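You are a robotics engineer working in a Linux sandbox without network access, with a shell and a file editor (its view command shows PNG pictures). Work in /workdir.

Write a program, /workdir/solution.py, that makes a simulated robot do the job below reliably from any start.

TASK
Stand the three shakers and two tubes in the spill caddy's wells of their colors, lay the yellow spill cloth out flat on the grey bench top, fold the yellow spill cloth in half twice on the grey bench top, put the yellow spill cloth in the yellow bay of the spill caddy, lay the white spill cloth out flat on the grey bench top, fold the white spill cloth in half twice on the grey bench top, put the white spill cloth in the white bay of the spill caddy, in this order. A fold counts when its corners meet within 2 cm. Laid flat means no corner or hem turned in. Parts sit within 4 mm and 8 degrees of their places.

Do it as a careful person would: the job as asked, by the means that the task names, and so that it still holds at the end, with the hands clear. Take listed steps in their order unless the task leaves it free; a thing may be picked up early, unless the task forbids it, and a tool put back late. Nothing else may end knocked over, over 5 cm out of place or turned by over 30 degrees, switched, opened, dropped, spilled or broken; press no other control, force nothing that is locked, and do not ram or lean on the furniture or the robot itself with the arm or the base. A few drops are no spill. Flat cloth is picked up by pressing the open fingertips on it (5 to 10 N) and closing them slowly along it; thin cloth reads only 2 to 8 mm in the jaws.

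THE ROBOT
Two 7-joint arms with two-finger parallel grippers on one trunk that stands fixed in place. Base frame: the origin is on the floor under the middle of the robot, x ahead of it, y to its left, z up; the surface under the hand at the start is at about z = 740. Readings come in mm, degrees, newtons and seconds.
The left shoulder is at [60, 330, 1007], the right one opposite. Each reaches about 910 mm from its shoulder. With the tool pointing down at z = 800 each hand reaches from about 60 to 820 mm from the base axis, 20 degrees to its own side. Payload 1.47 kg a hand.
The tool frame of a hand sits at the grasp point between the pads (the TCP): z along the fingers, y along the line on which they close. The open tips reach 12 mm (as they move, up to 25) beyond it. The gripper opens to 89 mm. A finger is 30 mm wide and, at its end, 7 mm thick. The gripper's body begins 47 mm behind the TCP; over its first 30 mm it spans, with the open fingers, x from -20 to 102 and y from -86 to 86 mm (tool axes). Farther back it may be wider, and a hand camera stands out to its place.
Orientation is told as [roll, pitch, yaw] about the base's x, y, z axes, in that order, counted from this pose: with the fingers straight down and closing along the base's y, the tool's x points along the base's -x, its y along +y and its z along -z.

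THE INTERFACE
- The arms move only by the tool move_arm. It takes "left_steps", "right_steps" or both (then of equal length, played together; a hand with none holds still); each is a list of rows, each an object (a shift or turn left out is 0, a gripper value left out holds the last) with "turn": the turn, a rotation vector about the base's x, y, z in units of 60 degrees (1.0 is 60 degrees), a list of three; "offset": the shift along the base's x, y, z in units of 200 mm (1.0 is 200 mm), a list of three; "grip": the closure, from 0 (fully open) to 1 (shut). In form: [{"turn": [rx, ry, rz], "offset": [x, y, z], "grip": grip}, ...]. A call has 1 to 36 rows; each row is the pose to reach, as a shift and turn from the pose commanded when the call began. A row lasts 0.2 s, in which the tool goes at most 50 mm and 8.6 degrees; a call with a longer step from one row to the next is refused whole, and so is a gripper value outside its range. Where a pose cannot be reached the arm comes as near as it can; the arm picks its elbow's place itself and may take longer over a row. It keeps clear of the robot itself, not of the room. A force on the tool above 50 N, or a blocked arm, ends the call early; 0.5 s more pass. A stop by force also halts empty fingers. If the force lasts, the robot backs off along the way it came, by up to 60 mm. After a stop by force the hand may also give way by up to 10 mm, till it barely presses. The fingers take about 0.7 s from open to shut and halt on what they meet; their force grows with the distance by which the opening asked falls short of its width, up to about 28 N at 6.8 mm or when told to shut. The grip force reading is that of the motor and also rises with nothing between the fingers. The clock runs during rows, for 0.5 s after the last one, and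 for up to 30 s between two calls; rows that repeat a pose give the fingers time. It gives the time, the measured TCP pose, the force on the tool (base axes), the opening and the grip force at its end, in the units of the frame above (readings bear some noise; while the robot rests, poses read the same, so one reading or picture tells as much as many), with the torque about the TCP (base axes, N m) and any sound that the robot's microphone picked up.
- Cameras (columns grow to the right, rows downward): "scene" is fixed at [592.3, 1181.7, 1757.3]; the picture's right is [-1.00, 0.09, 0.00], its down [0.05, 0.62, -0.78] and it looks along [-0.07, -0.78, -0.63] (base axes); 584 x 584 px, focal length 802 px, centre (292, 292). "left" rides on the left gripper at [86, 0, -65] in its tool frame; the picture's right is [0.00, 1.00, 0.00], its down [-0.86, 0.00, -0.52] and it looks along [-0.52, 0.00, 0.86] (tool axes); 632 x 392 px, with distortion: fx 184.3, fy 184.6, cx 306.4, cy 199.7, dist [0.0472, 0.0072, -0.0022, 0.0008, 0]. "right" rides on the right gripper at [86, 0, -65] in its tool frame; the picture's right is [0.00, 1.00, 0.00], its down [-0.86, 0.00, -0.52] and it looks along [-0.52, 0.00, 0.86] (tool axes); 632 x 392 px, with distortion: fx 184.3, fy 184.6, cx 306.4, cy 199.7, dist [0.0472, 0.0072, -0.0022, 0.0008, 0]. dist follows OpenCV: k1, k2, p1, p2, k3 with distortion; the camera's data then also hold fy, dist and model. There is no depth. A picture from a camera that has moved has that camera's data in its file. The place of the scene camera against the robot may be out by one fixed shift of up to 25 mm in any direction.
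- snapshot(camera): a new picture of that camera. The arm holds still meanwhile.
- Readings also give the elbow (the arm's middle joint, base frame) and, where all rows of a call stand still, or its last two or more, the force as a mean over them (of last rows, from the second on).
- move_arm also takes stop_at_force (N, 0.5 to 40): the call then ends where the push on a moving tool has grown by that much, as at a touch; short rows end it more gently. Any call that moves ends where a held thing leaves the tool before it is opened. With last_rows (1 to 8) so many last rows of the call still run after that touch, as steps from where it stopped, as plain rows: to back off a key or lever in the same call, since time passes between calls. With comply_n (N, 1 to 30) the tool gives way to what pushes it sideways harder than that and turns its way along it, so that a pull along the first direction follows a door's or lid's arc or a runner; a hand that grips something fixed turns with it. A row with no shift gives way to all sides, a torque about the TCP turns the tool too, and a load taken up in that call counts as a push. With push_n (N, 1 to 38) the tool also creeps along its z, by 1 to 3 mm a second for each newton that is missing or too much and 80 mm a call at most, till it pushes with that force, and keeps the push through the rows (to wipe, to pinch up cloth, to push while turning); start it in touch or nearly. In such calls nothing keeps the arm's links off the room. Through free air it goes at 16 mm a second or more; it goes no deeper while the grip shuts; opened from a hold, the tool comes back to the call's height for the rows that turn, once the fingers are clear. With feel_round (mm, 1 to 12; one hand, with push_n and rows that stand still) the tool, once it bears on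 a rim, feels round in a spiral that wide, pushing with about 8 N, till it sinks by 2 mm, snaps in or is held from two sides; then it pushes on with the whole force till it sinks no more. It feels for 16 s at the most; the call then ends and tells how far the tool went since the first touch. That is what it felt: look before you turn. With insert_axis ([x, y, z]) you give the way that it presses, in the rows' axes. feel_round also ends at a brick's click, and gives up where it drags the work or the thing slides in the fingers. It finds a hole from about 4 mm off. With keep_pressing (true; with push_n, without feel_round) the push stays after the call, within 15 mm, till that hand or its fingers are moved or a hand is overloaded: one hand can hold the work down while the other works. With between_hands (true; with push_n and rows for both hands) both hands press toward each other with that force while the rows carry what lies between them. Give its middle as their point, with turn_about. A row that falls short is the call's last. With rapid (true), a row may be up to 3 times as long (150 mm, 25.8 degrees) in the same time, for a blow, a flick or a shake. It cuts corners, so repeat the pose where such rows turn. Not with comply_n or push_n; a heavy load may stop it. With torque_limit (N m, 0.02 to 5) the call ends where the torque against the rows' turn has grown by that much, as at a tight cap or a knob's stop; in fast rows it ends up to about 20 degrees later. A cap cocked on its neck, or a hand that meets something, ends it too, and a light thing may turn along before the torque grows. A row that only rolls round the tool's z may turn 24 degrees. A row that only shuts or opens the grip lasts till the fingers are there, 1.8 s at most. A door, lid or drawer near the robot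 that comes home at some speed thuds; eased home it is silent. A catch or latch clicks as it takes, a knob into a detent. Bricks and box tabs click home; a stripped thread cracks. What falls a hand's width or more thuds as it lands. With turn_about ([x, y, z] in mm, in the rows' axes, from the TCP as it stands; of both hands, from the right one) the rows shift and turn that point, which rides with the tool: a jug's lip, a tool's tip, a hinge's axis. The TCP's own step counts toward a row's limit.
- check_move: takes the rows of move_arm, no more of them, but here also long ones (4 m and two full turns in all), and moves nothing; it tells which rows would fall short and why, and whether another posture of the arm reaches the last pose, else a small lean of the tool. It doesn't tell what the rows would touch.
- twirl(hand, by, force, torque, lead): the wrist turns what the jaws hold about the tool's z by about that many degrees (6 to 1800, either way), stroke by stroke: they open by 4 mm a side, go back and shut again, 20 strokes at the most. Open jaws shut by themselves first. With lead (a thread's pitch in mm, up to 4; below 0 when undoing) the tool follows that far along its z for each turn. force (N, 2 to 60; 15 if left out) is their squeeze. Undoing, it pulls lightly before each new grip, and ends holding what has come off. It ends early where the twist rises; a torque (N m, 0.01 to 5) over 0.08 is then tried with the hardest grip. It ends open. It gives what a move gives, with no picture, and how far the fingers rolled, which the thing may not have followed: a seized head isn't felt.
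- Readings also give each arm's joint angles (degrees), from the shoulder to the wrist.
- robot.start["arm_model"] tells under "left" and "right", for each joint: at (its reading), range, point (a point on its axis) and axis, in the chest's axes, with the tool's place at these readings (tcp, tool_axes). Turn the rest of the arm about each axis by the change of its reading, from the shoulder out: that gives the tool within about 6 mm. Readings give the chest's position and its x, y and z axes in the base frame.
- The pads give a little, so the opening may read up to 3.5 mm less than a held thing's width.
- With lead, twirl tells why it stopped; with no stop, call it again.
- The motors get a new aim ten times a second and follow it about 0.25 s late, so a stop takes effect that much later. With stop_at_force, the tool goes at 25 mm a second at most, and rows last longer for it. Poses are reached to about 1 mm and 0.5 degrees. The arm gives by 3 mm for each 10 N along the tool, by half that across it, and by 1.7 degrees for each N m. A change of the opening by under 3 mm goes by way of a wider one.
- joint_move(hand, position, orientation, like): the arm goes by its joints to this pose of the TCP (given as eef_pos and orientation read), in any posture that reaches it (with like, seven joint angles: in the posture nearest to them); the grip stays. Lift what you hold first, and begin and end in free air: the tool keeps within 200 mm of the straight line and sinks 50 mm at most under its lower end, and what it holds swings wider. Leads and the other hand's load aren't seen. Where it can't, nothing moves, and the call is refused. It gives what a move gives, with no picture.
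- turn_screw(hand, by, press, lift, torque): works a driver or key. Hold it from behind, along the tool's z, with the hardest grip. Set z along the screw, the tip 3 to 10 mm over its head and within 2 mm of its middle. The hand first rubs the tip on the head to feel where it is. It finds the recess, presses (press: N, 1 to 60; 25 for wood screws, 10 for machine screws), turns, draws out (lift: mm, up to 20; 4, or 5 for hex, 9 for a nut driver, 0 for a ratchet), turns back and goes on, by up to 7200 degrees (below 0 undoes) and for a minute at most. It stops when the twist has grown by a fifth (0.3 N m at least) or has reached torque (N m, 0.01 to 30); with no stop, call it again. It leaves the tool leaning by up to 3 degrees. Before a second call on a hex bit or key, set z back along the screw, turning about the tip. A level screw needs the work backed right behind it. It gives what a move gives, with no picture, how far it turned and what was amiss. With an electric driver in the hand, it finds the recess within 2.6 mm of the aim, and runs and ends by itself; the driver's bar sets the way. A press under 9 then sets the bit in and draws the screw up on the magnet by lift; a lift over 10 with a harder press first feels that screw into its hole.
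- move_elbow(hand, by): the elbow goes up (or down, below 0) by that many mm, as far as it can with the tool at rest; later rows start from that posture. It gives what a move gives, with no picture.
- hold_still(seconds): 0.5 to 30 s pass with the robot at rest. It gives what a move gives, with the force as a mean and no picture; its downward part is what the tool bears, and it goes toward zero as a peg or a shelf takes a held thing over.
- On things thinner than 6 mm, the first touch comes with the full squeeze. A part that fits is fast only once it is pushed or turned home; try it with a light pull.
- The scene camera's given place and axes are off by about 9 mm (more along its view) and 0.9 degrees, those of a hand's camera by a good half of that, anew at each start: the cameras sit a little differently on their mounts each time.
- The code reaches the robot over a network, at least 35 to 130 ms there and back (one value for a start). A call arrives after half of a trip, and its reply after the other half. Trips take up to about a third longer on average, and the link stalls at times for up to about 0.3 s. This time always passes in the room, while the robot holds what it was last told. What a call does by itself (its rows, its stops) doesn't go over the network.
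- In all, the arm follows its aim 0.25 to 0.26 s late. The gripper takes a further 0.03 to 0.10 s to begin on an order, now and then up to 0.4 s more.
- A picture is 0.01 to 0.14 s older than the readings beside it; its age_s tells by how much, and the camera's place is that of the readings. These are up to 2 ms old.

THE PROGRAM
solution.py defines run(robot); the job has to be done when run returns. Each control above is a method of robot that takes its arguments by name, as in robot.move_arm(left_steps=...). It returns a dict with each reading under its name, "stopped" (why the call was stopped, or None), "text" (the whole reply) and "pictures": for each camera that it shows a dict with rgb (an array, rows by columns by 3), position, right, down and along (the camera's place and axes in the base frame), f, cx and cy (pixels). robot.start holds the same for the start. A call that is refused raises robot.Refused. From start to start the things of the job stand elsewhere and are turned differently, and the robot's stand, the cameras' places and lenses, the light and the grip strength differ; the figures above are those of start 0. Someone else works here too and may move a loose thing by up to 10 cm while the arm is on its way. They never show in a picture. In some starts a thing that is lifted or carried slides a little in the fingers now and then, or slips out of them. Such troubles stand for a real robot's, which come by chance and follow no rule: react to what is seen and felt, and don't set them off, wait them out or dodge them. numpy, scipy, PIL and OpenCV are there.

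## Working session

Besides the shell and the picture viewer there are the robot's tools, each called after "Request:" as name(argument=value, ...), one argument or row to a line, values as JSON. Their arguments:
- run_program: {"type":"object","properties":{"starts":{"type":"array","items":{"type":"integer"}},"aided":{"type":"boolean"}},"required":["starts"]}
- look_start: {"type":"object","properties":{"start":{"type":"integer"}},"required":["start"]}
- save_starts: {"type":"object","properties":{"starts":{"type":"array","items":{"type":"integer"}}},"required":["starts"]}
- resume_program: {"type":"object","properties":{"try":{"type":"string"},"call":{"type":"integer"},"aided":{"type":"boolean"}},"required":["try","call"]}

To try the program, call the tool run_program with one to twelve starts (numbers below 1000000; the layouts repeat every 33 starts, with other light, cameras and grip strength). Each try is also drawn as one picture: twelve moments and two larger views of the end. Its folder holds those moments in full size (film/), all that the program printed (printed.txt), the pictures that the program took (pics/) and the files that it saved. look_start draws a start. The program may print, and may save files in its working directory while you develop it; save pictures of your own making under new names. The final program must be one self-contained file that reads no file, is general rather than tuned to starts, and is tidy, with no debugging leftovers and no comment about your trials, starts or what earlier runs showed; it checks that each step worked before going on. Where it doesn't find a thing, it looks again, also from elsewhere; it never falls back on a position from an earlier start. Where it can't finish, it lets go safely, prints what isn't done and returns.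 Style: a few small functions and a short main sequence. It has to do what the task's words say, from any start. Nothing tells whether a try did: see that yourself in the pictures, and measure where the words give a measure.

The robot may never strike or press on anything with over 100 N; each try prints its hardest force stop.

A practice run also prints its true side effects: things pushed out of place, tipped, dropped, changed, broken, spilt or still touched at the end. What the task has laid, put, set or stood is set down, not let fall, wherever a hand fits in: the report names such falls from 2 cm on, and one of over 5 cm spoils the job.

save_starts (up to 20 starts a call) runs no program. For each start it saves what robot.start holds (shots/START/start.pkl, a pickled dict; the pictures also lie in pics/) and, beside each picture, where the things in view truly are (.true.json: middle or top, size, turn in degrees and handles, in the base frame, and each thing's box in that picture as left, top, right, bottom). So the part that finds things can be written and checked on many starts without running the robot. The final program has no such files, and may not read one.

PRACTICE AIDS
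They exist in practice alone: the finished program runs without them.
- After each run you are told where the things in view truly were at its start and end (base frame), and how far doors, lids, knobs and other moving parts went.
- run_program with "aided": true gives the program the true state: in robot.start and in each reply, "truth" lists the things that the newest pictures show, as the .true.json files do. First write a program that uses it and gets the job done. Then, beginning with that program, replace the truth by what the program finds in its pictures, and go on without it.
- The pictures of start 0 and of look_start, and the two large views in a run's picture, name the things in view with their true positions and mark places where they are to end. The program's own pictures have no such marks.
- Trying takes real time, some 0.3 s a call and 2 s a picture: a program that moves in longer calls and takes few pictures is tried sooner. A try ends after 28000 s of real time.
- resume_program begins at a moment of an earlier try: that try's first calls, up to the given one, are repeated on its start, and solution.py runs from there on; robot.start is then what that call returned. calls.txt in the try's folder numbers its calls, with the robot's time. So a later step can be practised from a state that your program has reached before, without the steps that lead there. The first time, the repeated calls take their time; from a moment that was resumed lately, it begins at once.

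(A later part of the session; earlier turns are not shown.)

```bash
cd /workdir; cat dev/parts/50_bottles.py dev/parts/60_outline.py
```

```text
# ---------------------------------------------------------------- bottles

GRIP_DEPTH = 15.0           # the TCP sits this far under the top of a cap
HOVER = 886.0               # TCP height with the fingertips just above the tallest bottle
CARRY = 950.0
LEANS = (0, 15, 28, 40, 48, 56, 63)


def jaws_for(colour):
    return 2 * BOTTLES[colour][0] + 26


def best_stance(room, hand, colour, xy, foot, lean):
    """The best pose with that lean for holding a bottle that stands at xy, or None."""
    obstacles, found = room.obstacles(without=colour), []
    for swing in range(-150, 151, 15):
        turn = bearing(hand, xy) + swing
        p = pose(xy, foot + BOTTLES[colour][1] - GRIP_DEPTH, turn, lean * towards(turn))
        reach = min(slack(hand, p), slack(hand, at_height(p, CARRY)))
        free = room.clearance(p, jaws_for(colour), obstacles) if reach > 3 else 0
        if free > 5:
            found.append((min(free, 25) + 0.3 * min(reach, 40) - 0.03 * abs(swing), swing, p))
    return max(found)[2] if found else None


def carry_way(start, end):
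    """Poses at carrying height between two stances, along which a held bottle stays upright."""
    lean = np.linalg.norm(end[4:])
    return [pose(p, CARRY, p[3], lean * towards(p[3])) for p in np.linspace(start, end, 7)]


def free_spots(room, colour):
    """Bare places for putting a bottle down, those best reached by both hands first."""
    xy = BENCH_GRID.xy[::8, ::8]
    free = (ndimage.distance_transform_edt(room.bare)[::8, ::8] * BENCH_GRID.step > 45) & (beyond_caddy(room.caddy, xy) > 70)
    for name, place in room.bottles.items():
        if place is not None and name != colour and name not in room.seated:
            free &= np.linalg.norm(xy - place, axis=-1) > 120
    return sorted(xy[free], key=lambda spot: gap(spot, (500, -20)))[:6]


def plan_transfer(room, colour, direct):
    """(hand, pick pose, put pose) for a bottle: to its well if `direct`, else to a handier spot; or None."""
    start = room.bottles[colour]
    goals = [room.well(colour)] if direct else [spot for spot in free_spots(room, colour) if gap(spot, start) > 60]
    for lean in LEANS:
        for hand in [RIGHT] if direct else [RIGHT, LEFT]:
            pick = best_stance(room, hand, colour, start, BENCH, lean)
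            for goal in goals if pick is not None else []:
                put = best_stance(room, hand, colour, goal, FLOOR if direct else BENCH, lean)
                if put is not None and way_slack(hand, carry_way(pick, put)) > 0:
                    return hand, pick, put
        if direct and lean >= 40:
            break
    return None


def holds_bottle(rig, hand, colour):
    return abs(rig.opening(hand) - 2 * BOTTLES[colour][0] + 1) < 5


def let_go(rig, hand, opening):
    rig.fingers([hand], [opening])
    rig.move({hand: at_height(rig.aim[hand], max(CARRY, rig.aim[hand][2]))}, step=25)


def grasp_bottle(rig, hand, colour):
    """Shuts the fingers and lifts; tells whether the bottle came along."""
    rig.fingers([hand], [2 * BOTTLES[colour][0] + 6, 0])
    if holds_bottle(rig, hand, colour):
        rig.move({hand: at_height(rig.aim[hand], CARRY)}, step=25)
    else:
        let_go(rig, hand, jaws_for(colour))
    return holds_bottle(rig, hand, colour)


def pick_bottle(rig, room, hand, colour, pick):
    """Lifts a standing bottle; returns how far its axis lies to the camera side of the TCP, or None."""
    travel(rig, hand, [at_height(pick, CARRY), at_height(pick, HOVER)], opening=FULL_OPEN)
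    room.bottles[colour] = seen = measure_cap(rig.look(hand), colour, BENCH + BOTTLES[colour][1], pick)
    print("seen", colour, seen, pick[3:])  #DEV
    if seen is None:
        room.misses.append((colour, pick))
    if seen is None or gap(seen, pick) > 12:
        return None
    pick = pose(seen, *pick[2:4], pick[4:])
    rig.move({hand: at_height(pick, HOVER - 8)}, opening=jaws_for(colour), settle=2)
    room.bottles[colour] = None
    if not rig.move({hand: pick}, step=12, stop_at_force=5):
        return let_go(rig, hand, jaws_for(colour))
    offset = (seen - rig.pose[hand][:2]) @ towards(pick[3])
    if grasp_bottle(rig, hand, colour):
        return offset
    return room.misses.append((colour, pick))


def lower_bottle(rig, hand, put):
    """Lowers the held bottle till it bears on something; tells whether that is about as low as `put`."""
    rig.move({hand: raised(put, -8)}, step=12, stop_at_force=4)
    return rig.pose[hand][2] < put[2] + 16


def over_well(rig, room, colour, put):
    """Carries the held bottle over its well, wherever the caddy now is; returns the stance there, or None."""
    lean = np.linalg.norm(put[4:])
    for _ in range(3):
        if put is None or not rig.move({RIGHT: carry_way(rig.aim[RIGHT], put)}, settle=2):
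            return None
        if not caddy_in_place(room, rig.look(RIGHT)):
            find_caddy(rig, room, opening=None)
            if gap(put, room.well(colour)) < 12:
                rig.move({RIGHT: at_height(put, CARRY)}, settle=2)
        if gap(put, room.well(colour)) < 12:
            return put if holds_bottle(rig, RIGHT, colour) else None
        put = best_stance(room, RIGHT, colour, room.well(colour), FLOOR, lean)
    return None


def insert_bottle(rig, put):
    """Lowers the held bottle into the well under it, feeling for the hole if it lands on the rim."""
    on_rim = raised(put, RIM - FLOOR)
    rig.move({RIGHT: at_height(put, CARRY - 8)})
    for _ in range(3):
        if lower_bottle(rig, RIGHT, put):
            return True
        if rig.pose[RIGHT][2] > on_rim[2] + 14:
            return False
        touched = rig.pose[RIGHT][2]
        rig.move({RIGHT: at_height(put, touched + 4)})
    if lower_bottle(rig, RIGHT, put):
        return True
    rig.fingers([RIGHT], [0, 0], push_n=6, feel_round=5, insert_axis=[0, 0, -1])
    return rig.pose[RIGHT][2] < put[2] + 16


def put_down(rig, room, hand, colour, way):
    rig.move({hand: way[:-1]}, settle=1)
    if holds_bottle(rig, hand, colour):
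        lower_bottle(rig, hand, way[-1])
    let_go(rig, hand, jaws_for(colour))
    room.misses.clear()


def free_stance(room, hand, colour, lean):
    stances = (best_stance(room, hand, colour, spot, BENCH, lean) for spot in free_spots(room, colour))
    stance = next((p for p in stances if p is not None), None)
    if stance is None:
        raise Trouble(f"there is no free spot for the {colour} bottle")
    return stance


def set_aside(rig, room, hand, colour, put):
    put_down(rig, room, hand, colour, carry_way(rig.aim[hand], put) + [put])
    room.bottles[colour] = put[:2]


def is_seated(room, view, colour):
    cap = Grid.around(room.well(colour), 60, 2.0)
    inside = np.linalg.norm(cap.xy - room.well(colour), axis=-1) < BOTTLES[colour][0] - 4
    return coloured(view.sample(cap.at(FLOOR + BOTTLES[colour][1]))[0], colour)[inside].mean() > 0.75


def transfer(rig, room, colour, direct, plan):
    hand, pick, put = plan
    lean = np.linalg.norm(put[4:])
    offset = pick_bottle(rig, room, hand, colour, pick)
    if offset is None:
        return
    if not direct:
        return set_aside(rig, room, hand, colour, put)
    put = over_well(rig, room, colour, put)
    print("well", colour, room.well(colour), offset, room.caddy)  #DEV
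    if put is not None and insert_bottle(rig, pose(room.well(colour) - offset * towards(put[3]), *put[2:4], put[4:])):
        let_go(rig, hand, jaws_for(colour))
        view = rig.look(hand)
        caddy_in_place(room, view)
        if is_seated(room, view, colour):
            room.seated.add(colour)
    elif holds_bottle(rig, hand, colour):
        rig.move({hand: at_height(rig.aim[hand], CARRY)}, step=25)
        set_aside(rig, room, hand, colour, free_stance(room, hand, colour, lean))


def fallen_grips(room, colour, lying):
    """Ways to take a fallen bottle, as (hand, pose): slanted to stand it up, or else from straight above."""
    axis, obstacles = towards(lying[2]), room.obstacles(without=colour)
    for hand in (RIGHT, LEFT):
        near_cap = lying[:2] + (BOTTLES[colour][1] / 2 - 18) * axis
        p = pose(near_cap, BENCH + 31, wrist_turn(hand, near_cap, lying[2]), -30 * axis)
        if way_slack(hand, [p, at_height(p, CARRY)]) > 3 and room.clearance(p, jaws_for(colour), obstacles) > 6:
            yield hand, p
    upright = [(hand, pose(lying, BENCH + 27, wrist_turn(hand, lying, lying[2] + flip))) for hand in HANDS for flip in (0, 180)]
    upright = [(hand, p) for hand, p in upright if way_slack(hand, [p, at_height(p, CARRY)]) > 0]
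    yield from sorted(upright, key=lambda grip: -room.clearance(raised(grip[1], 34), jaws_for(colour), obstacles))


def raise_fallen(rig, room, colour):
    """Stands a fallen bottle on a free spot, or first lays it there if the slanted hand cannot get at it."""
    rough, room.bottles[colour] = room.bottles[colour], None
    views = [look_at(rig, RIGHT if rough[1] < 150 else LEFT, rough[:2] + shift, 1030) for shift in ((0, 45), (-30, -45))]
    standing, fit = spot_cap(views, colour, BENCH + BOTTLES[colour][1], Grid.around(rough, 160, 2.0))
    if fit > 0.55:
        room.bottles[colour] = standing
        return
    lying, fit = spot_fallen(views, colour, Grid.around(rough, 160, 2.0))
    hand, pick = next(fallen_grips(room, colour, lying), (None, None))
    print("fallen", colour, lying, fit, hand, pick)  #DEV
    if fit < 0.55 or hand is None:
        return room.misses.append((colour, rough))
    slanted = pick[4:].any()
    put = free_stance(room, hand, colour, 60 if slanted else 0)
    if not slanted:
        put = pose(put, BENCH + 30, wrist_turn(hand, put, bearing(hand, put) - 50 * SIDE[hand] + pick[3] - lying[2]))
    travel(rig, hand, [at_height(pick, CARRY), at_height(pick, HOVER)], opening=jaws_for(colour))
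    if not rig.move({hand: pick}, step=12, stop_at_force=5):
        rig.move({hand: raised(rig.aim[hand], 3)})
    if grasp_bottle(rig, hand, colour):
        put_down(rig, room, hand, colour, [pose(put, CARRY, put[3]), at_height(put, CARRY), put])


def next_transfer(room):
    """The handiest bottle to move next, as (colour, direct, plan), or None."""
    waiting = [colour for colour in BOTTLES.keys() - room.seated if room.bottles[colour] is not None]
    waiting.sort(key=lambda colour: gap(room.bottles[colour], shoulder(RIGHT)))
    for direct in (True, False):
        plans = [(colour, direct, plan) for colour in waiting for plan in [plan_transfer(room, colour, direct)] if plan]
        if plans:
            return min(plans, key=lambda choice: np.linalg.norm(choice[2][1][4:]))
    return None


def stock_bottles(rig, room):
    for _ in range(30):
        waiting = [colour for colour in BOTTLES if colour not in room.seated]
        if not waiting:
            return
        if any(room.bottles[colour] is None for colour in waiting):
            survey(rig, room)
        fallen = [colour for colour in waiting if room.bottles[colour] is not None and len(room.bottles[colour]) == 3]
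        choice = None if fallen else next_transfer(room)
        print("transfer", choice and choice[:2], {c: room.bottles[c] for c in waiting}, choice and choice[2])  #DEV
        if fallen:
            raise_fallen(rig, room, fallen[0])
        elif choice is not None:
            transfer(rig, room, *choice)
        else:
            room.bottles[waiting[0]] = None
    raise Trouble("not in their wells: " + ", ".join(waiting))


# ---------------------------------------------------------------- seeing a cloth

SHEET = 250.0               # side of a spill cloth
CLOTH = BENCH + 3.0


def yellowness(rgb):
    hue = hue_and_saturation(rgb)[0]
    return (1 - rgb[..., 2] / rgb[..., 1]) * (abs(hue - 52) < 20) / 0.7


def whiteness(rgb):
    smooth = cv2.GaussianBlur(rgb, (0, 0), 1.0)
    vivid = ndimage.binary_dilation(hue_and_saturation(smooth)[1] > 0.24, iterations=2)
    level = 3 * warmth(smooth) + np.log(rgb[..., 1])
    dull = ~vivid & (rgb[..., 1] > 0.5 * np.median(rgb[..., 1]))
    return (level - np.percentile(level[dull], 42)) * ~vivid / 0.45 if dull.any() else 0 * level


CLOTH_FEATURES = {"yellow": yellowness, "white": whiteness}
Corner = collections.namedtuple("Corner", "place back ahead angle flaw index")


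class Outline:
    """The rim of a cloth as seen from above: points 1 mm apart, anticlockwise, and its corners."""

    def __init__(self, mask, grid):
        contour = max(cv2.findContours(mask.astype(np.uint8), cv2.RETR_EXTERNAL, cv2.CHAIN_APPROX_NONE)[0], key=len)
        loop = ndimage.gaussian_filter1d(grid.place(contour[:, 0, ::-1]), 1.2, axis=0, mode="wrap")
        loop = np.vstack([loop, loop[:1]])
        run = np.r_[0, np.cumsum(np.linalg.norm(np.diff(loop, axis=0), axis=1))]
        self.points = np.stack([np.interp(np.arange(run[-1]), run, loop[:, k]) for k in (0, 1)], 1)
        self.area, self.centre = mask.sum() * grid.step ** 2, grid.xy[mask].mean(axis=0)
        self.corners = [self.corner(index) for index in self.bends()]

    def depth(self, xy):
        """How far a point lies inside the outline; below zero outside."""
        return cv2.pointPolygonTest(self.points.astype(np.float32), (float(xy[0]), float(xy[1])), True)

    def rim(self, inside, out):
        """Where a line from a point inside the outline leaves it."""
        return next(inside + d * out for d in itertools.count() if self.depth(inside + d * out) < 0.5)

    def side(self, direction):
        """The outward direction of that side of the outline which most nearly faces this way."""
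        long = self.box()[1]
        return max((long, -long, perp(long), -perp(long)), key=lambda side: side @ direction)

    def between(self, first, second):
        """The points from one corner anticlockwise to another."""
        return np.roll(self.points, -first.index, 0)[:(second.index - first.index) % len(self.points) + 1]

    def bends(self, reach=22):
        back, ahead = (np.roll(self.points, k, 0) - self.points for k in (reach, -reach))
        angles = np.degrees(np.arctan2(ahead[:, 0] * back[:, 1] - ahead[:, 1] * back[:, 0], (back * ahead).sum(1))) % 360
        return np.flatnonzero((angles < 140) & (angles == ndimage.minimum_filter1d(angles, 2 * reach + 1, mode="wrap")))

    def corner(self, index):
        """The bend at that point; its flaw is near zero if it is sharp and square, like a corner of the cloth."""
        lines = []
        for sign in (-1, 1):
            side = self.points.take(index + sign * np.arange(8, 42), axis=0, mode="wrap")
            direction = np.linalg.svd(side - side.mean(0))[2][0]
            lines += [side.mean(0), direction * np.sign(direction @ (side[-1] - side[0]))]
        start, back, end, ahead = lines
        tip = start + back * np.linalg.lstsq(np.c_[back, -ahead], end - start, rcond=None)[0][0]
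        blunt = np.linalg.norm(self.points - tip, axis=1).min()
        angle = math.degrees(math.acos(np.clip(back @ ahead, -1, 1)))
        flaw = abs(angle - 88) / 16 + max(blunt - 2, 0) / 4
        return Corner(tip if blunt < 6 else self.points[index], back, ahead, angle, flaw, index)

    def box(self):
        """The smallest rectangle round the cloth: its middle, the direction of its long side, and both sides."""
        middle, sides, turn = cv2.minAreaRect(self.points.astype(np.float32))
        return np.array(middle), towards(turn + 90 * (sides[1] > sides[0])), max(sides), min(sides)


def cloth_mask(views, room, colour, grid):
    """The cells covered by that cloth, and the cells that are in sight."""
    feature, seen = mosaic(views, grid, CLOTH, CLOTH_FEATURES[colour])
    valid = seen & (beyond_caddy(room.caddy, grid.xy) > 2) & (room.inside(grid.xy) > (14 if colour == "white" else -80))
    bare = (valid & ~ndimage.binary_dilation(feature > 0.45, iterations=int(12 / grid.step))).astype(np.float32)
    blur = lambda image: cv2.GaussianBlur(image, (0, 0), 45 / grid.step)
    mask = valid & (feature - blur(feature * bare) / (blur(bare) + 0.02) > 0.45)
    mask = ndimage.binary_fill_holes(ndimage.binary_closing(mask, iterations=2))
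    return biggest_blob(ndimage.binary_opening(mask)), seen


def see_cloth(rig, room, colour):
    """The cloth's outline, from as many pictures as it takes to see all round it."""
    views, spot = [], room.cloths.setdefault(colour, room.zone)
    for _ in range(6):
        hand = RIGHT if gap(room.cloths[colour], shoulder(RIGHT)) < 760 and room.cloths[colour][1] < room.zone[1] + 170 else LEFT
        views.append(look_at(rig, hand, spot, 1120))
        grid = Grid.around(room.cloths[colour], 330, 1.5)
        mask, seen = cloth_mask(views, room, colour, grid)
        if mask.sum() * grid.step ** 2 < 3000:
            survey(rig, room)
            views, spot = [], room.cloths[colour]
            continue
        room.cloths[colour] = grid.xy[mask].mean(axis=0)
        unseen = ndimage.binary_dilation(mask, iterations=4) & ~seen
        if not unseen.any() or len(views) == 3:
            return report(Outline(mask, grid), views, colour)  #DEV
        spot = (grid.xy[biggest_blob(unseen)].mean(axis=0) * 2 + room.cloths[colour]) / 3
    raise Trouble(f"the {colour} cloth was not found")


def report(o, views, colour):  #DEV
    import glob  #DEV
    g = Grid.around(o.centre, 210, 1.25); im = np.dstack([mosaic(views, g, CLOTH, lambda r: r[..., k])[0] for k in (2, 1, 0)])  #DEV
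    im = np.clip(im, 0, 255).astype("u1")[::-1, ::-1].copy(); px = lambda p: tuple(int(v) for v in ((g.xy[-1, -1] - p) / 1.25)[::-1])  #DEV
    for p in o.points[::12]: cv2.circle(im, px(p), 0, (0, 0, 255), 1)  #DEV
    for c in o.corners: cv2.putText(im, f"{c.angle:.0f}/{c.flaw:.1f}", px(c.place), 0, .4, (255, 0, 0), 1)  #DEV
    n = len(glob.glob("o_*.png")); b = o.box()  #DEV
    cv2.putText(im, f"{P.get('tag', '')} {o.area ** .5:.0f} {b[2]:.0f}x{b[3]:.0f}", (3, 330), 0, .5, (0, 0, 255), 1); cv2.imwrite(f"o_{n:02d}_{colour}.png", im)  #DEV
    print("SEE", n, colour, P.get("tag"), len(views), o.centre, f"side {o.area ** .5:.1f} box {b[2]:.1f} {b[3]:.1f}", [(round(c.angle), round(float(c.flaw), 1)) for c in o.corners])  #DEV
    return o  #DEV
P = {}  #DEV
```

```bash
cd /workdir; cat dev/parts/70_cloth.py
```

```text
# ---------------------------------------------------------------- handling a cloth

LAYER = 2.2                 # thickness of one layer of cloth
PINCH = 50.0                # opening from which a pleat is pinched up
ABOVE = 880.0
OUT, HOME = np.array([1.0, 0.0]), np.array([-1.0, 0.0])


def tips_at(xy, height, turn, lean=(0.0, 0.0)):
    """The hand pose that has the middle between its fingertips at that height over the bench."""
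    p = pose(xy, BENCH + 1 + height, turn, lean)
    p[:3] -= TIP * tool_axes(p)[:, 2]
    return p


def choose_zone(room, colour):
    """The middle of the free lane on the bench in which that cloth is laid out and folded."""
    xy = BENCH_GRID.xy[BENCH_GRID.xy[..., 0] < 680]
    right = max([room.low[1], *xy[beyond_caddy(room.caddy, xy) < 8][:, 1]])
    left = room.high[1] - (160 if colour == "yellow" else 20)
    y = (left + right) / 2 if left - right < 440 else np.clip(20, right + 220, left - 220)
    room.zone = np.array([room.low[0] + 200, y])


def holding(rig, hands):
    return all(rig.opening(hand) > 1.2 for hand in hands)


def keeping_still(side, least=10):
    """The stance for which the finger on that side stays where it is while the jaws move."""
    return lambda opening: pose(-np.array(side) * max(opening, least) / 2, 0, 0)


def withdraw(rig, hands):
    """Draws open fingers back along the tool, then up."""
    clear = {hand: rig.aim[hand] - [*(45 * tool_axes(rig.aim[hand])[:, 2]), 0, 0, 0] for hand in hands}
    rig.move({hand: [p, pose(p, max(ABOVE + 40, p[2]), p[3])] for hand, p in clear.items()}, step=25)


def release(rig, hands, opening=PINCH, still=(0.0, 0.0)):
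    """Lets go of the cloth, after lowering it if it still hangs from a hand."""
    aloft = [hand for hand in hands if holding(rig, [hand]) and rig.pose[hand][2] > BENCH + 85]
    if aloft:
        rig.move({hand: at_height(rig.aim[hand], ABOVE - 30) for hand in aloft}, step=25)
        rig.move({hand: at_height(rig.aim[hand], BENCH + 55) for hand in aloft}, step=12, stop_at_force=4)
    thickness = max(10, *(rig.opening(hand) for hand in hands))
    openings = [0, *np.linspace(thickness, opening, 6)[1:], opening] if any(still) else [opening]
    rig.fingers(hands, openings, keeping_still(still, thickness))
    withdraw(rig, hands)


def hover(rig, grips, width=PINCH):
    if len(grips) == 1:
        (hand, p), = grips.items()
        way = [at_height(p, TRAVEL - 30)] * (gap(p, rig.aim[hand]) > 150) + [at_height(p, ABOVE)]
        travel(rig, hand, way, opening=width)
    else:
        rig.move({hand: [at_height(p, TRAVEL - 30), at_height(p, ABOVE)] for hand, p in grips.items()}, opening=width, settle=1)


def pinch(rig, grips, width=PINCH, force=7, still=(0.0, 0.0)):
    """Pinches up a pleat under each hovering hand; a hand that comes up empty tries again, wider and harder."""
    empty = dict(grips)
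    for jaws, push in ((width, force), (width + 14, force + 3)):
        rig.move({hand: raised(p, 22) for hand, p in empty.items()}, step=25, settle=1, opening=jaws)
        rig.move(empty, step=6, stop_at_force=5)
        closing = np.linspace(jaws, 0, 9)[1:] if any(still) else [jaws / 2, 0]
        rig.fingers(list(empty), [jaws, jaws, jaws, *closing, 0], keeping_still(still), push_n=push)
        print("PINCH", jaws, push, [rig.opening(hand) for hand in grips])  #DEV
        empty = {hand: p for hand, p in grips.items() if not holding(rig, [hand])}
        if not empty:
            return True
        rig.move({hand: raised(rig.aim[hand], 24) for hand in empty})
    release(rig, list(grips))
    return False


def trail(end, direction, profile):
    """Poses that come to `end` in that direction; the profile gives how far back and how much higher each is."""
    return [end + [*(-back * direction), up, 0, 0, 0] for back, up in profile]


def easiest_grip(room, spots):
    """The handiest way to pinch at one of the (rating, spot, height, turn) given, as (hand, pose)."""
    options, obstacles = [], room.obstacles(None)
    for (rating, spot, height, turn), hand, flip, lean in itertools.product(spots, HANDS, (0, 180), (0, 15, 30, 42)):
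        p = tips_at(spot, height + lean / 5, wrist_turn(hand, spot, turn + flip), lean * towards(bearing(hand, spot)))
        home = pose(room.zone, 900, p[3])
        reach = way_slack(hand, [p, at_height(p, TRAVEL - 30), home])
        if reach > 3 and room.inside(spot) > 30 and room.clearance(p, PINCH, obstacles) > 5:
            options.append((rating + lean / 20 - min(reach, 60) / 200 + room.chance.random() / 2, hand, p))
    if not options:
        raise Trouble("the cloth is out of reach")
    return min(options, key=lambda option: option[0])[1:]


def slide_in(rig, room, outline):
    """Draws the cloth over the bench to the middle of the lane, by the rim that faces it."""
    way = room.zone + [20, 0] - outline.centre
    rim = outline.rim(outline.centre, unit(way))
    hand, p = easiest_grip(room, [(back / 30 + swing / 30, rim - back * unit(way), LAYER, heading(way) + 90 + swing)
                                  for back in (32, 60, 90) for swing in (0, 45, 90)])
    hover(rig, {hand: p})
    if pinch(rig, {hand: p}):
        end = tips_at(p[:2] + way, 8, p[3])
        rig.move({hand: [raised(p, 10), raised(end, 4), end]}, step=30)
        release(rig, [hand], still=-unit(way))


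def corner_spots(outline):
    """Places for pinching the cloth, as easiest_grip takes them; free corners are best."""
    yield 4, outline.centre, LAYER, 0
    for corner in outline.corners:
        inward = unit(corner.back + corner.ahead)
        depth = np.clip(27 / math.tan(math.radians(min(corner.angle, 120) / 2)) + 9, 32, 55)
        yield doubt(corner), corner.place + depth * inward, LAYER, heading(inward)


def drag_out(rig, room, spots):
    """Lifts the cloth by one of those spots till it hangs free, and draws it out along the lane."""
    hand, p = easiest_grip(room, spots)
    hover(rig, {hand: p})
    if not pinch(rig, {hand: p}):
        return
    x, y = room.low[0] + 85, room.zone[1]
    turn = wrist_turn(hand, room.zone, 90 * SIDE[hand])
    lift = [at_height(p, 860), at_height(p, 950), pose((x + 290, y), 1090, turn, (20, 0))]
    if rig.move({hand: lift}, step=35, settle=3):
        rig.move({hand: [pose((x + 300, y), 1070, turn, (20, 0)), pose((x + 40, y), 810, turn), tips_at((x, y), 8, turn)]}, step=28)
    release(rig, [hand])


def doubt(corner):
    """Near zero for what looks like a free corner of the cloth; pointed tips mostly hide one."""
    return min(corner.flaw, 1.4 if corner.angle < 75 else 2.2)


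def end_grip(outline, corner, side, chord, turning):
    """The spot nearest to a corner where both fingers, closing across the rim, stand on cloth; and the rim's way."""
    rim = side if side @ chord > 0.6 and corner.flaw < 1.5 else chord
    inward = turning * perp(rim)
    for along, deep in sorted(itertools.product(range(20, 84, 5), range(29, 60, 5)), key=lambda step: step[0] + 1.5 * step[1]):
        spot = corner.place + along * rim + deep * inward
        if all(outline.depth(spot + u * rim + v * inward) > 0 for u in (-8, 8) for v in (-25, 27)):
            return spot, heading(-rim)
    return None


def hem_way(room, turns, width, direction):
    """The ways of both hands that lay a hanging sheet down along the lane."""
    end = room.low[0] + (105 if direction[0] < 0 else 365)
    profile = ((290, 234), (282, 206), (205, 168), (30, 16), (0, 0))
    ways = {hand: trail(tips_at((end, room.zone[1] + SIDE[hand] * width / 2), 7, turns[hand]), direction, profile) for hand in HANDS}
    for way in ways.values():
        way[0][4] = way[1][4] = 8.0 * (direction[0] < 0)
    return ways


def swing_round(grips, ends):
    """Ways of both hands up from their grips and on to those poses, in which the line between them turns evenly."""
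    first, last = (np.array([at_height(grips[hand], 900) for hand in HANDS]), np.array([ends[hand] for hand in HANDS]))
    before, after = (pair[0, :2] - pair[1, :2] for pair in (first, last))
    ways = {hand: [] for hand in HANDS}
    for share in np.linspace(0, 1, 5):
        pair = first + share * (last - first)
        half = towards(heading(before) + share * wrap(heading(after) - heading(before))) * np.interp(share, (0, 1), (gap(*first), gap(*last))) / 2
        for hand, p in zip(HANDS, pair):
            ways[hand].append(pose(pair[:, :2].mean(axis=0) + SIDE[hand] * half, *p[2:4], p[4:]))
    return ways


def edge_grips(room, outline, first, second):
    """Poses for both hands on the rim between two corners, their turns and the direction for laying it; or None.

    The sheet is laid toward the strip of cloth outside the grips, which would otherwise end up turned over.
    """
    chord = unit(second.place - first.place)
    ends = [end_grip(outline, first, first.ahead, chord, 1), end_grip(outline, second, second.back, -chord, -1)]
    if None in ends:
        return None
    width, obstacles = gap(ends[0][0], ends[1][0]), room.obstacles(None)
    for flips in ((0, 0), (180, 0), (0, 180)):
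        splay = np.clip((135 + sum(flips) / 3.6 - width) / 3, 0, 20)
        for order, direction in sorted(((ends, HOME), (ends[::-1], OUT)), key=lambda way: way[0][1][0][1] - way[0][0][0][1] + 30 * way[1][0]):
            line = unit(order[0][0] - order[1][0])
            swing = wrap(90 - heading(line))
            grips, turns = {}, {}
            for hand, (spot, outward), flip in zip(HANDS, order, flips):
                grips[hand] = tips_at(spot, LAYER + splay / 5, wrist_turn(hand, spot, outward + flip), -splay * SIDE[hand] * line)
                turns[hand] = grips[hand][3] + swing + wrap(90 * SIDE[hand] + flip - grips[hand][3] - swing)
            ways = hem_way(room, turns, max(width, 170), direction)
            lifts = swing_round(grips, {hand: way[0] - [0, 0, 0, 0, 0, SIDE[hand] * splay] for hand, way in ways.items()})
            if abs(swing) < 120 and splay < 20 and all(
                    way_slack(hand, [at_height(grips[hand], TRAVEL - 30), grips[hand], *lifts[hand], *ways[hand]]) > 0
                    and room.clearance(grips[hand], PINCH, obstacles) > 5 for hand in HANDS) and all(
                    hand_distance(left, PINCH, hand_points(right, PINCH)) > 4 for left, right in zip(*lifts.values())):
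                return grips, turns, direction
    return None


def find_hem(room, outline, shun):
    """A plan for lifting the cloth by the two corners that most likely end one hem, or None.

    The longer the vector `shun`, the more the rim on that side is avoided.
    """
    rated = []
    for first, second in itertools.permutations(outline.corners, 2):
        length = gap(first.place, second.place)
        outward = -perp(unit(second.place - first.place))
        outside = (outline.between(first, second) - first.place) @ outward
        if 150 < length < 285 and outside.max() < 45:
            odd = doubt(first) + doubt(second) + abs(length - SHEET + 5) / 35 + (outside.max() - outside.min()) / 25
            rated.append((odd + max(shun @ outward, 0) + room.chance.random() / 2, first, second))
    plans = (edge_grips(room, outline, first, second) for _, first, second in sorted(rated, key=lambda pair: pair[0]))
    return next((plan for plan in plans if plan is not None), None)


def lay_out(rig, room, grips, turns, direction):
    """Lifts the cloth by one hem with both hands, draws the hem taut and lays the sheet down."""
    hover(rig, grips)
    if not pinch(rig, grips, force=6):
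        return
    start = hem_way(room, turns, gap(*grips.values()), direction)
    for hand, way in start.items():
        way[0][5] = -SIDE[hand] * np.linalg.norm(grips[hand][4:])
    if rig.move(swing_round(grips, {hand: way[0] for hand, way in start.items()}), step=30, settle=3):
        rig.move({hand: way[0] for hand, way in hem_way(room, turns, SHEET - 20, direction).items()}, step=2.5, stop_at_force=1.5)
        width = gap(*rig.aim.values()) - 12
        print("taut", gap(*grips.values()), width, rig.force(LEFT), rig.force(RIGHT), direction, grips)  #DEV
        rig.move(hem_way(room, turns, width, direction), step=25)
    release(rig, HANDS, still=-direction)


def is_flat(outline, least_side):
    _, _, length, width = outline.box()
    square = len(outline.corners) == 4 and all(corner.flaw < 1.5 and corner.angle < 106 for corner in outline.corners)
    return square and width > SHEET - 12 and outline.area > max(0.95 * length * width, least_side ** 2)


def flatten(rig, room, colour, shun):
    """Lays the cloth out by its hems till it is flat; where no hem shows, draws it out by one corner."""
    near_misses = 0
    for _ in range(45):
        outline = see_cloth(rig, room, colour)
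        if is_flat(outline, SHEET - 9.5 - 0.6 * near_misses):
            return outline
        near_misses += outline.area > 0.88 * SHEET ** 2
        plan, shun = find_hem(room, outline, shun), np.zeros(2)
        if gap(outline.centre, room.zone) > 160:
            P["tag"] = "slide"  #DEV
            slide_in(rig, room, outline)
        elif plan is None:
            P["tag"] = "drag"  #DEV
            drag_out(rig, room, corner_spots(outline))
        else:
            P["tag"] = "lay"  #DEV
            lay_out(rig, room, *plan)
            shun = 1.8 * plan[2]
        room.cloths[colour] = room.zone + [30, 0]
    raise Trouble(f"the {colour} cloth does not lie flat")
```

```bash
cd /workdir; cat dev/parts/80_fold.py dev/parts/90_main.py
```

```text
# ---------------------------------------------------------------- folding

FINGER = 7.0                # thickness of a fingertip
STRIP_SPAN, PACK_SPAN = 48.0, 58.0      # how far inside its rim a strip, and a twice folded pack, are held
RIGHTWARD = np.array([0.0, -1.0])


def plan_folds(room):
    """Chooses where the first crease is to lie and which end goes over then, for the most reach and room."""
    obstacles = room.obstacles(None)

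    def ease(plan):
        crease, out = plan
        middle = crease - 50 * OUT
        poses = [(RIGHT, tips_at(crease + 91 * RIGHTWARD, 13, -90)), (LEFT, tips_at(middle + 85 * out, 0, 0, -16 * out)),
                 (LEFT, tips_at(middle - 105 * out, 26, 0, 38 * out)), (RIGHT, tips_at(crease - 100 * out, 0, 90, -15 * OUT))]
        rims = middle + [(x, y) for x in (-70, 0, 70) for y in (135 * out[1], -170 * out[1])]
        free = min(beyond_caddy(room.caddy, rims).min(), *(room.clearance(p, PINCH, obstacles) for _, p in poses))
        return min(40, 2 * free, *(slack(hand, p) for hand, p in poses)) - abs(crease[1] - room.zone[1]) / 5 - 4 * out[1]

    plans = [(room.zone + [90, shift], out) for shift in range(-60, 61, 15) for out in (RIGHTWARD, -RIGHTWARD)]
    room.crease, room.free_end = max(plans, key=ease)


def unroll(rig):
    """Pins the trailed cloth with the rear fingers, lets the held crease fall forward, and strokes it flat."""
    thickness = max(10, *(rig.opening(hand) for hand in HANDS))
    rig.move({hand: raised(rig.aim[hand], -20) for hand in HANDS}, step=4, stop_at_force=3)
    rig.fingers(HANDS, [0, 0, 0], push_n=5)
    rig.fingers(HANDS, [0, *np.linspace(thickness, PINCH, 6)[1:], PINCH, PINCH], keeping_still(HOME, thickness), push_n=5)
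    rig.move({hand: [raised(rig.aim[hand], 5), rig.aim[hand] + [40, 0, 5, 0, 0, 0]] for hand in HANDS}, step=6)
    withdraw(rig, HANDS)


def first_fold(rig, room, colour, outline):
    """Pinches a ridge along the sheet's middle line, lifts it till both halves hang, and trails them down.

    The jaws stand a little askew. That gives the lower half a lead, which it uses up on the outside of the second fold.
    """
    corners = np.array([corner.place for corner in outline.corners])
    middles = (corners + np.roll(corners, 1, 0)) / 2
    line = max(middles - np.roll(middles, 2, 0), key=lambda v: v[1])
    reach = np.linalg.norm(line) / 2 - 34
    grips, ways = {}, {}
    for hand in HANDS:
        spot = corners.mean(0) + SIDE[hand] * reach * unit(line) + 2.5 * perp(unit(line))
        grips[hand] = tips_at(spot, LAYER, wrist_turn(hand, spot, heading(SIDE[hand] * line) - 10 * room.free_end[1]))
        end = tips_at(room.crease + [0, SIDE[hand] * reach], 13, 90 * SIDE[hand])
        ways[hand] = trail(end, OUT, ((230, 114), (215, 80), (102, 64), (30, 16), (0, 0)))
    hover(rig, grips)
    if pinch(rig, grips):
        room.cloths[colour] = room.crease - 45 * OUT
        lift = {hand: [raised(p, 125), raised(ways[hand][0], 12)] for hand, p in grips.items()}
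        if rig.move(lift, step=20, settle=2) and rig.move(ways, step=20) and holding(rig, HANDS):
            unroll(rig)
        else:
            release(rig, HANDS, 36, HOME)


def straddle(hold, out, height, drop, turn):
    """The stance with one fingertip on `hold` at that height, and the other one farther `out`, lower by `drop`."""
    def stance(opening):
        span = max(opening, 2.4 * abs(drop), 10) + FINGER
        tilt = math.degrees(math.asin(drop / span))
        return tips_at(hold + out * (span - FINGER) / 2, height - drop * (1 - FINGER / span) / 2, turn, -tilt * out)
    return stance


def press_evenly(rig, hand, hold, out, height, turn, jaws):
    """Sets both fingertips down and tilts the hand till they share the push; returns the stance that does so."""
    drop = height + 1
    stance = straddle(hold, out, height, drop, turn)
    rig.move({hand: raised(stance(jaws), 24)}, step=25, settle=2, opening=jaws)
    idle_force, idle_moment = rig.force(hand), rig.moment(hand)
    rig.move({hand: raised(stance(jaws), -3)}, step=6, stop_at_force=5)
    rig.fingers([hand], [jaws] * 4, push_n=10)
    for _ in range(3):
        push = rig.force(hand) - idle_force
        moment = 1000 * (rig.moment(hand) - idle_moment) - np.cross(TIP * tool_axes(rig.pose[hand])[:, 2], push)
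        share = np.clip(moment[:2] @ -perp(out) / max(push[2], 3) / (jaws + FINGER) * 2, -1, 1)
        print(f"share {share:.2f} drop {drop:.1f} z {rig.pose[hand][2] - stance(jaws)[2]:.1f}", push)  #DEV
        if abs(share) < 0.55:
            break
        drop -= 1.2 * share
        level = straddle(hold, out, height, drop, turn)
        rig.play({hand: [rig.aim[hand] + level(jaws) - stance(jaws)] * 5}, [jaws] * 5, push_n=10)
        stance = level
    return stance


def pinch_rim(rig, hand, rim, out, span, layers, turn):
    """Holds the cloth down `span` inside its rim, and gathers all its layers up with the other finger."""
    jaws = span + FINGER
    hover(rig, {hand: tips_at(rim + (jaws / 2 - span) * out, 0, turn)}, jaws)
    stance = press_evenly(rig, hand, rim - span * out, out, layers * LAYER, turn, jaws)
    rig.fingers([hand], [jaws, *np.linspace(jaws, 0, 11)[1:], 0, 0], stance, push_n=10)
    if rig.opening(hand) > 19:
        rig.fingers([hand], [0])
    print("RIM", span, layers, rig.opening(hand), rig.reply[hand + "_grip_force"])  #DEV
    return holding(rig, [hand])


def outer_corner(points, end, hem):
    """Where the farthest reach of the points one way meets their farthest reach the other way, close to that corner."""
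    near = points[np.linalg.norm(points - points[np.argmax(points @ (end + hem))], axis=1) < 30]
    return (near @ end).max() * end + (near @ hem).max() * hem


def second_fold(rig, room, colour, strip):
    """Takes the strip by one end and turns it over onto the other."""
    out, hem = strip.side(room.free_end), strip.side(HOME)
    near, far = (outer_corner(strip.points, way, hem) - 52 * hem for way in (out, -out))
    rim = strip.rim(near - 40 * out, out)
    lead = np.clip(1.3 * (strip.box()[2] - SHEET - 1), 3, 13)
    start, goal = rim - (STRIP_SPAN - 5) * out, far + (STRIP_SPAN + 5 - lead) * out
    turn = min((wrist_turn(LEFT, rim, heading(way)) for way in (hem, -hem)), key=lambda turn: abs(turn - bearing(LEFT, rim)))
    if pinch_rim(rig, LEFT, rim, out, STRIP_SPAN, 2, turn):
        room.cloths[colour] = far + 35 * out - 10 * hem
        arc = ((0.03, 28, -8), (0.23, 58, 6), (0.5, 68, 19), (0.8, 55, 30), (1, 26, 38))
        rig.move({LEFT: [tips_at(start + along * (goal - start), up, turn, lean * out) for along, up, lean in arc]}, step=14, settle=2)
    release(rig, [LEFT], 42, 0.79 * out)


def close_look(rig, room, xy, direction):
    """A picture from low over xy, with the camera on that side of the hand if there is reach and room."""
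    obstacles = room.obstacles(None)
    choices = (camera_over(xy, BENCH + height, wrist_turn(RIGHT, xy, direction + swing), lean)
               for height in (170, 205, 245) for lean in (17, 30, 42) for swing in (0, 90, -90, 180))
    p = max(choices, key=lambda p: min(way_slack(RIGHT, [p, at_height(p, 930)]), room.clearance(p, FULL_OPEN, obstacles), 12))
    travel(rig, RIGHT, [at_height(p, 930), p], opening=FULL_OPEN)
    return rig.look(RIGHT)


def corner_gap(rig, room, outline, end, hem, level):
    """How far the corner of the uppermost layer lies from the outermost corner, in a close picture.

    The uppermost layer ends where the shade first falls off, going outward; `level` is the stack's middle height.
    """
    corner = outer_corner(outline.points, end, hem)
    view = close_look(rig, room, corner + 25 * (end + hem), heading(end + hem))
    local = Grid((-64, -64), (26, 26), 0.6).xy
    rgb, seen = view.sample(np.dstack([corner + local @ [end, hem], np.full(local.shape[:2], level)]))
    logs = np.log(cv2.GaussianBlur(rgb, (0, 0), 2.2))
    tint = logs - logs.mean(axis=-1, keepdims=True)
    own, ground = (np.median(tint[abs(local.max(axis=-1) - ring) < 8], axis=0) for ring in (-40, 16))
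    cloth = biggest_blob(ndimage.binary_opening(seen & ((tint - (own + ground) / 2) @ (own - ground) > 0), np.ones((7, 7))))
    top = cloth.copy()
    for axis, blur in enumerate(((1.2, 3.5), (3.5, 1.2))):
        shade = ndimage.gaussian_filter(np.log(rgb[..., :2].mean(axis=-1)), blur)
        top &= ~np.maximum.accumulate(ndimage.correlate1d(shade, [1, 0, 0, 0, 0, -1, 0], axis) > 0.07, axis)
    cells = local[biggest_blob(ndimage.binary_opening(top, np.ones((11, 11))))]
    if not len(cells):
        return math.inf
    short = outer_corner(local[cloth], *np.eye(2)) - cells[np.argmax(cells.sum(axis=1))]
    P["close"](rgb, outline, outer_corner(local[cloth], *np.eye(2)), short)  #DEV
    return np.linalg.norm(np.maximum(short - 5.5, 0))


def has_size(outline, length, width):
    """Whether the outline is about a rectangle with its sides within those limits."""
    _, _, long, short = outline.box()
    return length[0] < long < length[1] and width[0] < short < width[1] and outline.area > 0.86 * long * short


def is_strip(outline):
    return has_size(outline, (244, 266), (118, 136))


def is_pack(outline):
    return has_size(outline, (124, 146), (120, 142))


def make_strip(rig, room, colour):
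    """Lays the cloth out flat and folds it in half, over again till its corners meet."""
    shun = np.zeros(2)
    for _ in range(8):
        first_fold(rig, room, colour, flatten(rig, room, colour, shun))
        P["tag"] = "fold1"  #DEV
        strip, shun = see_cloth(rig, room, colour), 4 * OUT
        if is_strip(strip) and all(corner_gap(rig, room, strip, strip.side(way), strip.side(HOME), BENCH + 6) < 12
                                   for way in (-room.free_end, room.free_end)):
            return strip
    raise Trouble(f"the {colour} cloth could not be folded in half")


def make_pack(rig, room, colour):
    """Brings the cloth from any state to twice folded; returns its outline and the ways its open sides face."""
    for tolerance in np.linspace(16.5, 19.5, 7):
        outline = make_strip(rig, room, colour)
        for _ in range(3):
            second_fold(rig, room, colour, outline)
            P["tag"] = "fold2"  #DEV
            outline = see_cloth(rig, room, colour)
            if not is_strip(outline):
                break
        end, hem = outline.side(-room.free_end), outline.side(HOME)
        if is_pack(outline) and corner_gap(rig, room, outline, end, hem, BENCH + 8) < tolerance:
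            return outline, end, hem
    raise Trouble(f"the {colour} cloth could not be folded twice")


# ---------------------------------------------------------------- stowing

OFF_MIDDLE = 10.0           # a pack is held this far toward its open end
OVERHANG = 6.0              # and laid this far toward its open corner, so that it covers the bay's label there


def bay_middle(room, colour):
    return on_caddy(room.caddy, BAYS[colour], FLOOR)[:2]


def bay_ways(room, colour, depth, flip, handed):
    """Ways to lay a hanging pack into its bay, as (cost, the ways its open sides then face, poses).

    `flip` turns the crease side into the hand's camera side, and `handed` tells on which side the open end is.
    """
    middle, obstacles = bay_middle(room, colour), room.obstacles(None)
    ahead, hang, run = towards(bearing(RIGHT, middle)), depth - PACK_SPAN, depth / 2 - PACK_SPAN + 8 - OVERHANG
    profile = ((-65, hang + 26, 0), (-65, hang - 2, 0), (-38, hang - 12, 5), (run - 22, 38, 15), (run, 14, 15))
    for quarter, lean in itertools.product(range(4), (0, 10, 20, 30, 40)):
        out = towards(room.caddy[2] + 90 * quarter)
        end, turn = handed * perp(out), wrist_turn(RIGHT, middle, heading(out) + flip)
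        way = [tips_at(middle + (OFF_MIDDLE + OVERHANG) * end + along * out, FLOOR - BENCH + up, turn, lean * ahead - tilt * out)
               for along, up, tilt in profile]
        spare = way_slack(RIGHT, [at_height(way[0], 940), *way])
        free = min(room.clearance(way[-1] + [*(14 * out), 0, 0, 0, 0], PACK_SPAN + 5, obstacles),
                   *(room.clearance(p, 20, obstacles) for p in way))
        awkward = lean * (0.2 + abs(ahead @ perp(out)) + max(ahead @ out, 0)) / 10
        yield awkward - min(spare, 20) / 20 - min(free, 10) / 10 + max(-spare, 0) + 50 * (free < 1), (end, -out), way


def stow(rig, room, colour, pack, end, hem):
    """Lifts the pack by its crease side and lays it into its bay; returns the ways its open sides face there, or None."""
    rim = pack.rim(pack.box()[0] + OFF_MIDDLE * end, -hem)
    depth, handed = np.ptp(pack.points @ hem), np.sign(hem @ perp(end))

    def best_way(flip):
        return min(bay_ways(room, colour, depth, flip, handed), key=lambda way: way[0])

    def pick_turn(flip):
        return wrist_turn(RIGHT, rim, heading(-hem) + flip)

    def cost(flip):
        picking = [tips_at(rim + hem * PACK_SPAN / 2, up, pick_turn(flip), 15 * hem) for up in (0, 100)]
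        return best_way(flip)[0] + max(-way_slack(RIGHT, picking), 0)

    flip = min((90, -90), key=cost)
    lift = [tips_at(rim + hem * (PACK_SPAN + back), up, pick_turn(flip)) for back, up in ((2, 45), (37, depth - PACK_SPAN + 30))]
    carried = (pinch_rim(rig, RIGHT, rim, -hem, PACK_SPAN, 4, pick_turn(flip)) and rig.move({RIGHT: lift}, step=14, settle=3)
               and rig.move({RIGHT: [at_height(p, CARRY) for p in (lift[-1], best_way(flip)[2][0])]}, step=30, settle=2))
    if not carried:
        return release(rig, [RIGHT], PACK_SPAN + 5, hem)
    if not caddy_in_place(room, rig.look(RIGHT)):
        print("CADDY MOVED?")  #DEV
        find_caddy(rig, room, opening=None)
    _, sides, way = best_way(flip)
    print("bay", flip, best_way(flip)[0], sides, way[0])  #DEV
    rig.move({RIGHT: [at_height(way[0], CARRY), *way]}, step=14)
    release(rig, [RIGHT], PACK_SPAN + 5, sides[1])
    return sides


def cloth_on_caddy(rig, room, colour, spot):
    """A raster over the caddy, and its cells that show that cloth or the bay's label of the same colour."""
    view, grid = look_at(rig, RIGHT, spot, 1030), Grid.around(room.caddy, 230, 1.5)
    rgb, seen = view.sample(grid.at(FLOOR + 10))
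    rgb = cv2.GaussianBlur(rgb, (0, 0), 0.8)
    mask = coloured(rgb, colour) if colour in HUES else hue_and_saturation(rgb)[1] < 0.22
    mask &= seen & (beyond_caddy(room.caddy, grid.xy) < -3) & (in_caddy_axes(room.caddy, grid.xy)[..., 0] < 66)
    P["bay"](view, room, colour, grid, mask)  #DEV
    return grid, ndimage.binary_opening(ndimage.binary_fill_holes(mask), np.ones((5, 5)))


def lies_in_bay(rig, room, colour, sides, tolerance):
    """Whether the cloth lies within its bay, and still folded."""
    grid, mask = cloth_on_caddy(rig, room, colour, bay_middle(room, colour))
    if not mask.any():
        return False
    outline = Outline(biggest_blob(mask), grid)
    inside = abs(in_caddy_axes(room.caddy, outline.points) - BAYS[colour]).max() < 94
    P["tag"] = "bay"; print("INBAY", inside, outline.box(), outline.area ** .5)  #DEV
    return inside and has_size(outline, (124, 165), (118, 150)) and corner_gap(rig, room, outline, *sides, FLOOR + 8) < tolerance


def fetch_back(rig, room, colour):
    """Takes the cloth back to the lane if any of it lies in or on the caddy."""
    for _ in range(4):
        grid, mask = cloth_on_caddy(rig, room, colour, on_caddy(room.caddy, (-30, 0), RIM)[:2])
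        from_bays = {name: abs(in_caddy_axes(room.caddy, grid.xy) - bay).max(axis=-1) for name, bay in BAYS.items()}
        off_label = from_bays[colour] - LABEL_HALF
        if ndimage.binary_opening(mask & (off_label > 1), iterations=2).sum() * grid.step ** 2 < 500:
            return
        depth = ndimage.distance_transform_edt(mask) * grid.step
        heights = np.where(np.minimum(*from_bays.values()) < 62, FLOOR + 8, RIM + 6) - BENCH
        cells = room.chance.permutation(np.argwhere(depth >= min(24, 0.7 * depth.max())))[:25]
        drag_out(rig, room, [(-min(off_label[i, j], 20) / 20, grid.xy[i, j], heights[i, j], bearing(RIGHT, grid.xy[i, j])) for i, j in cells])
        room.cloths[colour] = room.zone


def put_away(rig, room, colour):
    """Lays a cloth out, folds it twice and stows it; starts over where a step has not worked."""
    for tolerance in (18.5, 19, 19.5, 20, 20):
        choose_zone(room, colour)
        plan_folds(room)
        print("zone", colour, room.zone, room.crease, room.free_end); P["tag"] = "first"  #DEV
        sides = stow(rig, room, colour, *make_pack(rig, room, colour))
        if sides is not None and lies_in_bay(rig, room, colour, sides, tolerance):
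            return print("STOWED", colour)  #DEV
            return
        fetch_back(rig, room, colour)
    raise Trouble(f"the {colour} cloth does not lie folded in its bay")


# ---------------------------------------------------------------- the job

def check_bottles(rig, room):
    """Looks at all wells once more, and stocks again any that has lost its bottle."""
    for colour in BOTTLES:
        if not is_seated(room, look_at(rig, RIGHT, room.well(colour), 1030), colour):
            room.seated.discard(colour)
            room.bottles[colour] = None
    stock_bottles(rig, room)


def clear_hands(rig, room):
    """Sets down whatever a hand still holds, and takes both hands away."""
    for hand in HANDS:
        if 1.2 < rig.opening(hand) < 45 and rig.reply[hand + "_grip_force"] > 3:
            if room.caddy is not None and beyond_caddy(room.caddy, rig.aim[hand][:2]) < 80:
                choose_zone(room, "white")
                travel(rig, hand, [at_height(rig.aim[hand], CARRY), pose(room.zone, CARRY, *rig.aim[hand][3:4], rig.aim[hand][4:])])
            rig.move({hand: at_height(rig.aim[hand], BENCH + 30)}, step=12, stop_at_force=4)
            let_go(rig, hand, FULL_OPEN)
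    rise(rig)
    rig.move(PARKED, opening=FULL_OPEN)


def run(robot):
    rig, room = Rig(robot), Room()
    to_do = ["the shakers and tubes", *(f"the {colour} cloth" for colour in BAYS)]
    try:
        first_survey(rig, room)
        print('bench', room.low, room.high, 'caddy', room.caddy, 'mount', rig.mount[RIGHT])  #DEV
        stock_bottles(rig, room)
        to_do.pop(0)
        for colour in BAYS:
            survey(rig, room)
            put_away(rig, room, colour)
            to_do.pop(0)
        to_do.append("the last check of the shakers and tubes")
        check_bottles(rig, room)
        print("ALL DONE")  #DEV
    except (Trouble, robot.Refused) as trouble:
        print(f"Stopped, because {trouble}. Not done: {', '.join(to_do)}.")
    finally:
        clear_hands(rig, room)
```

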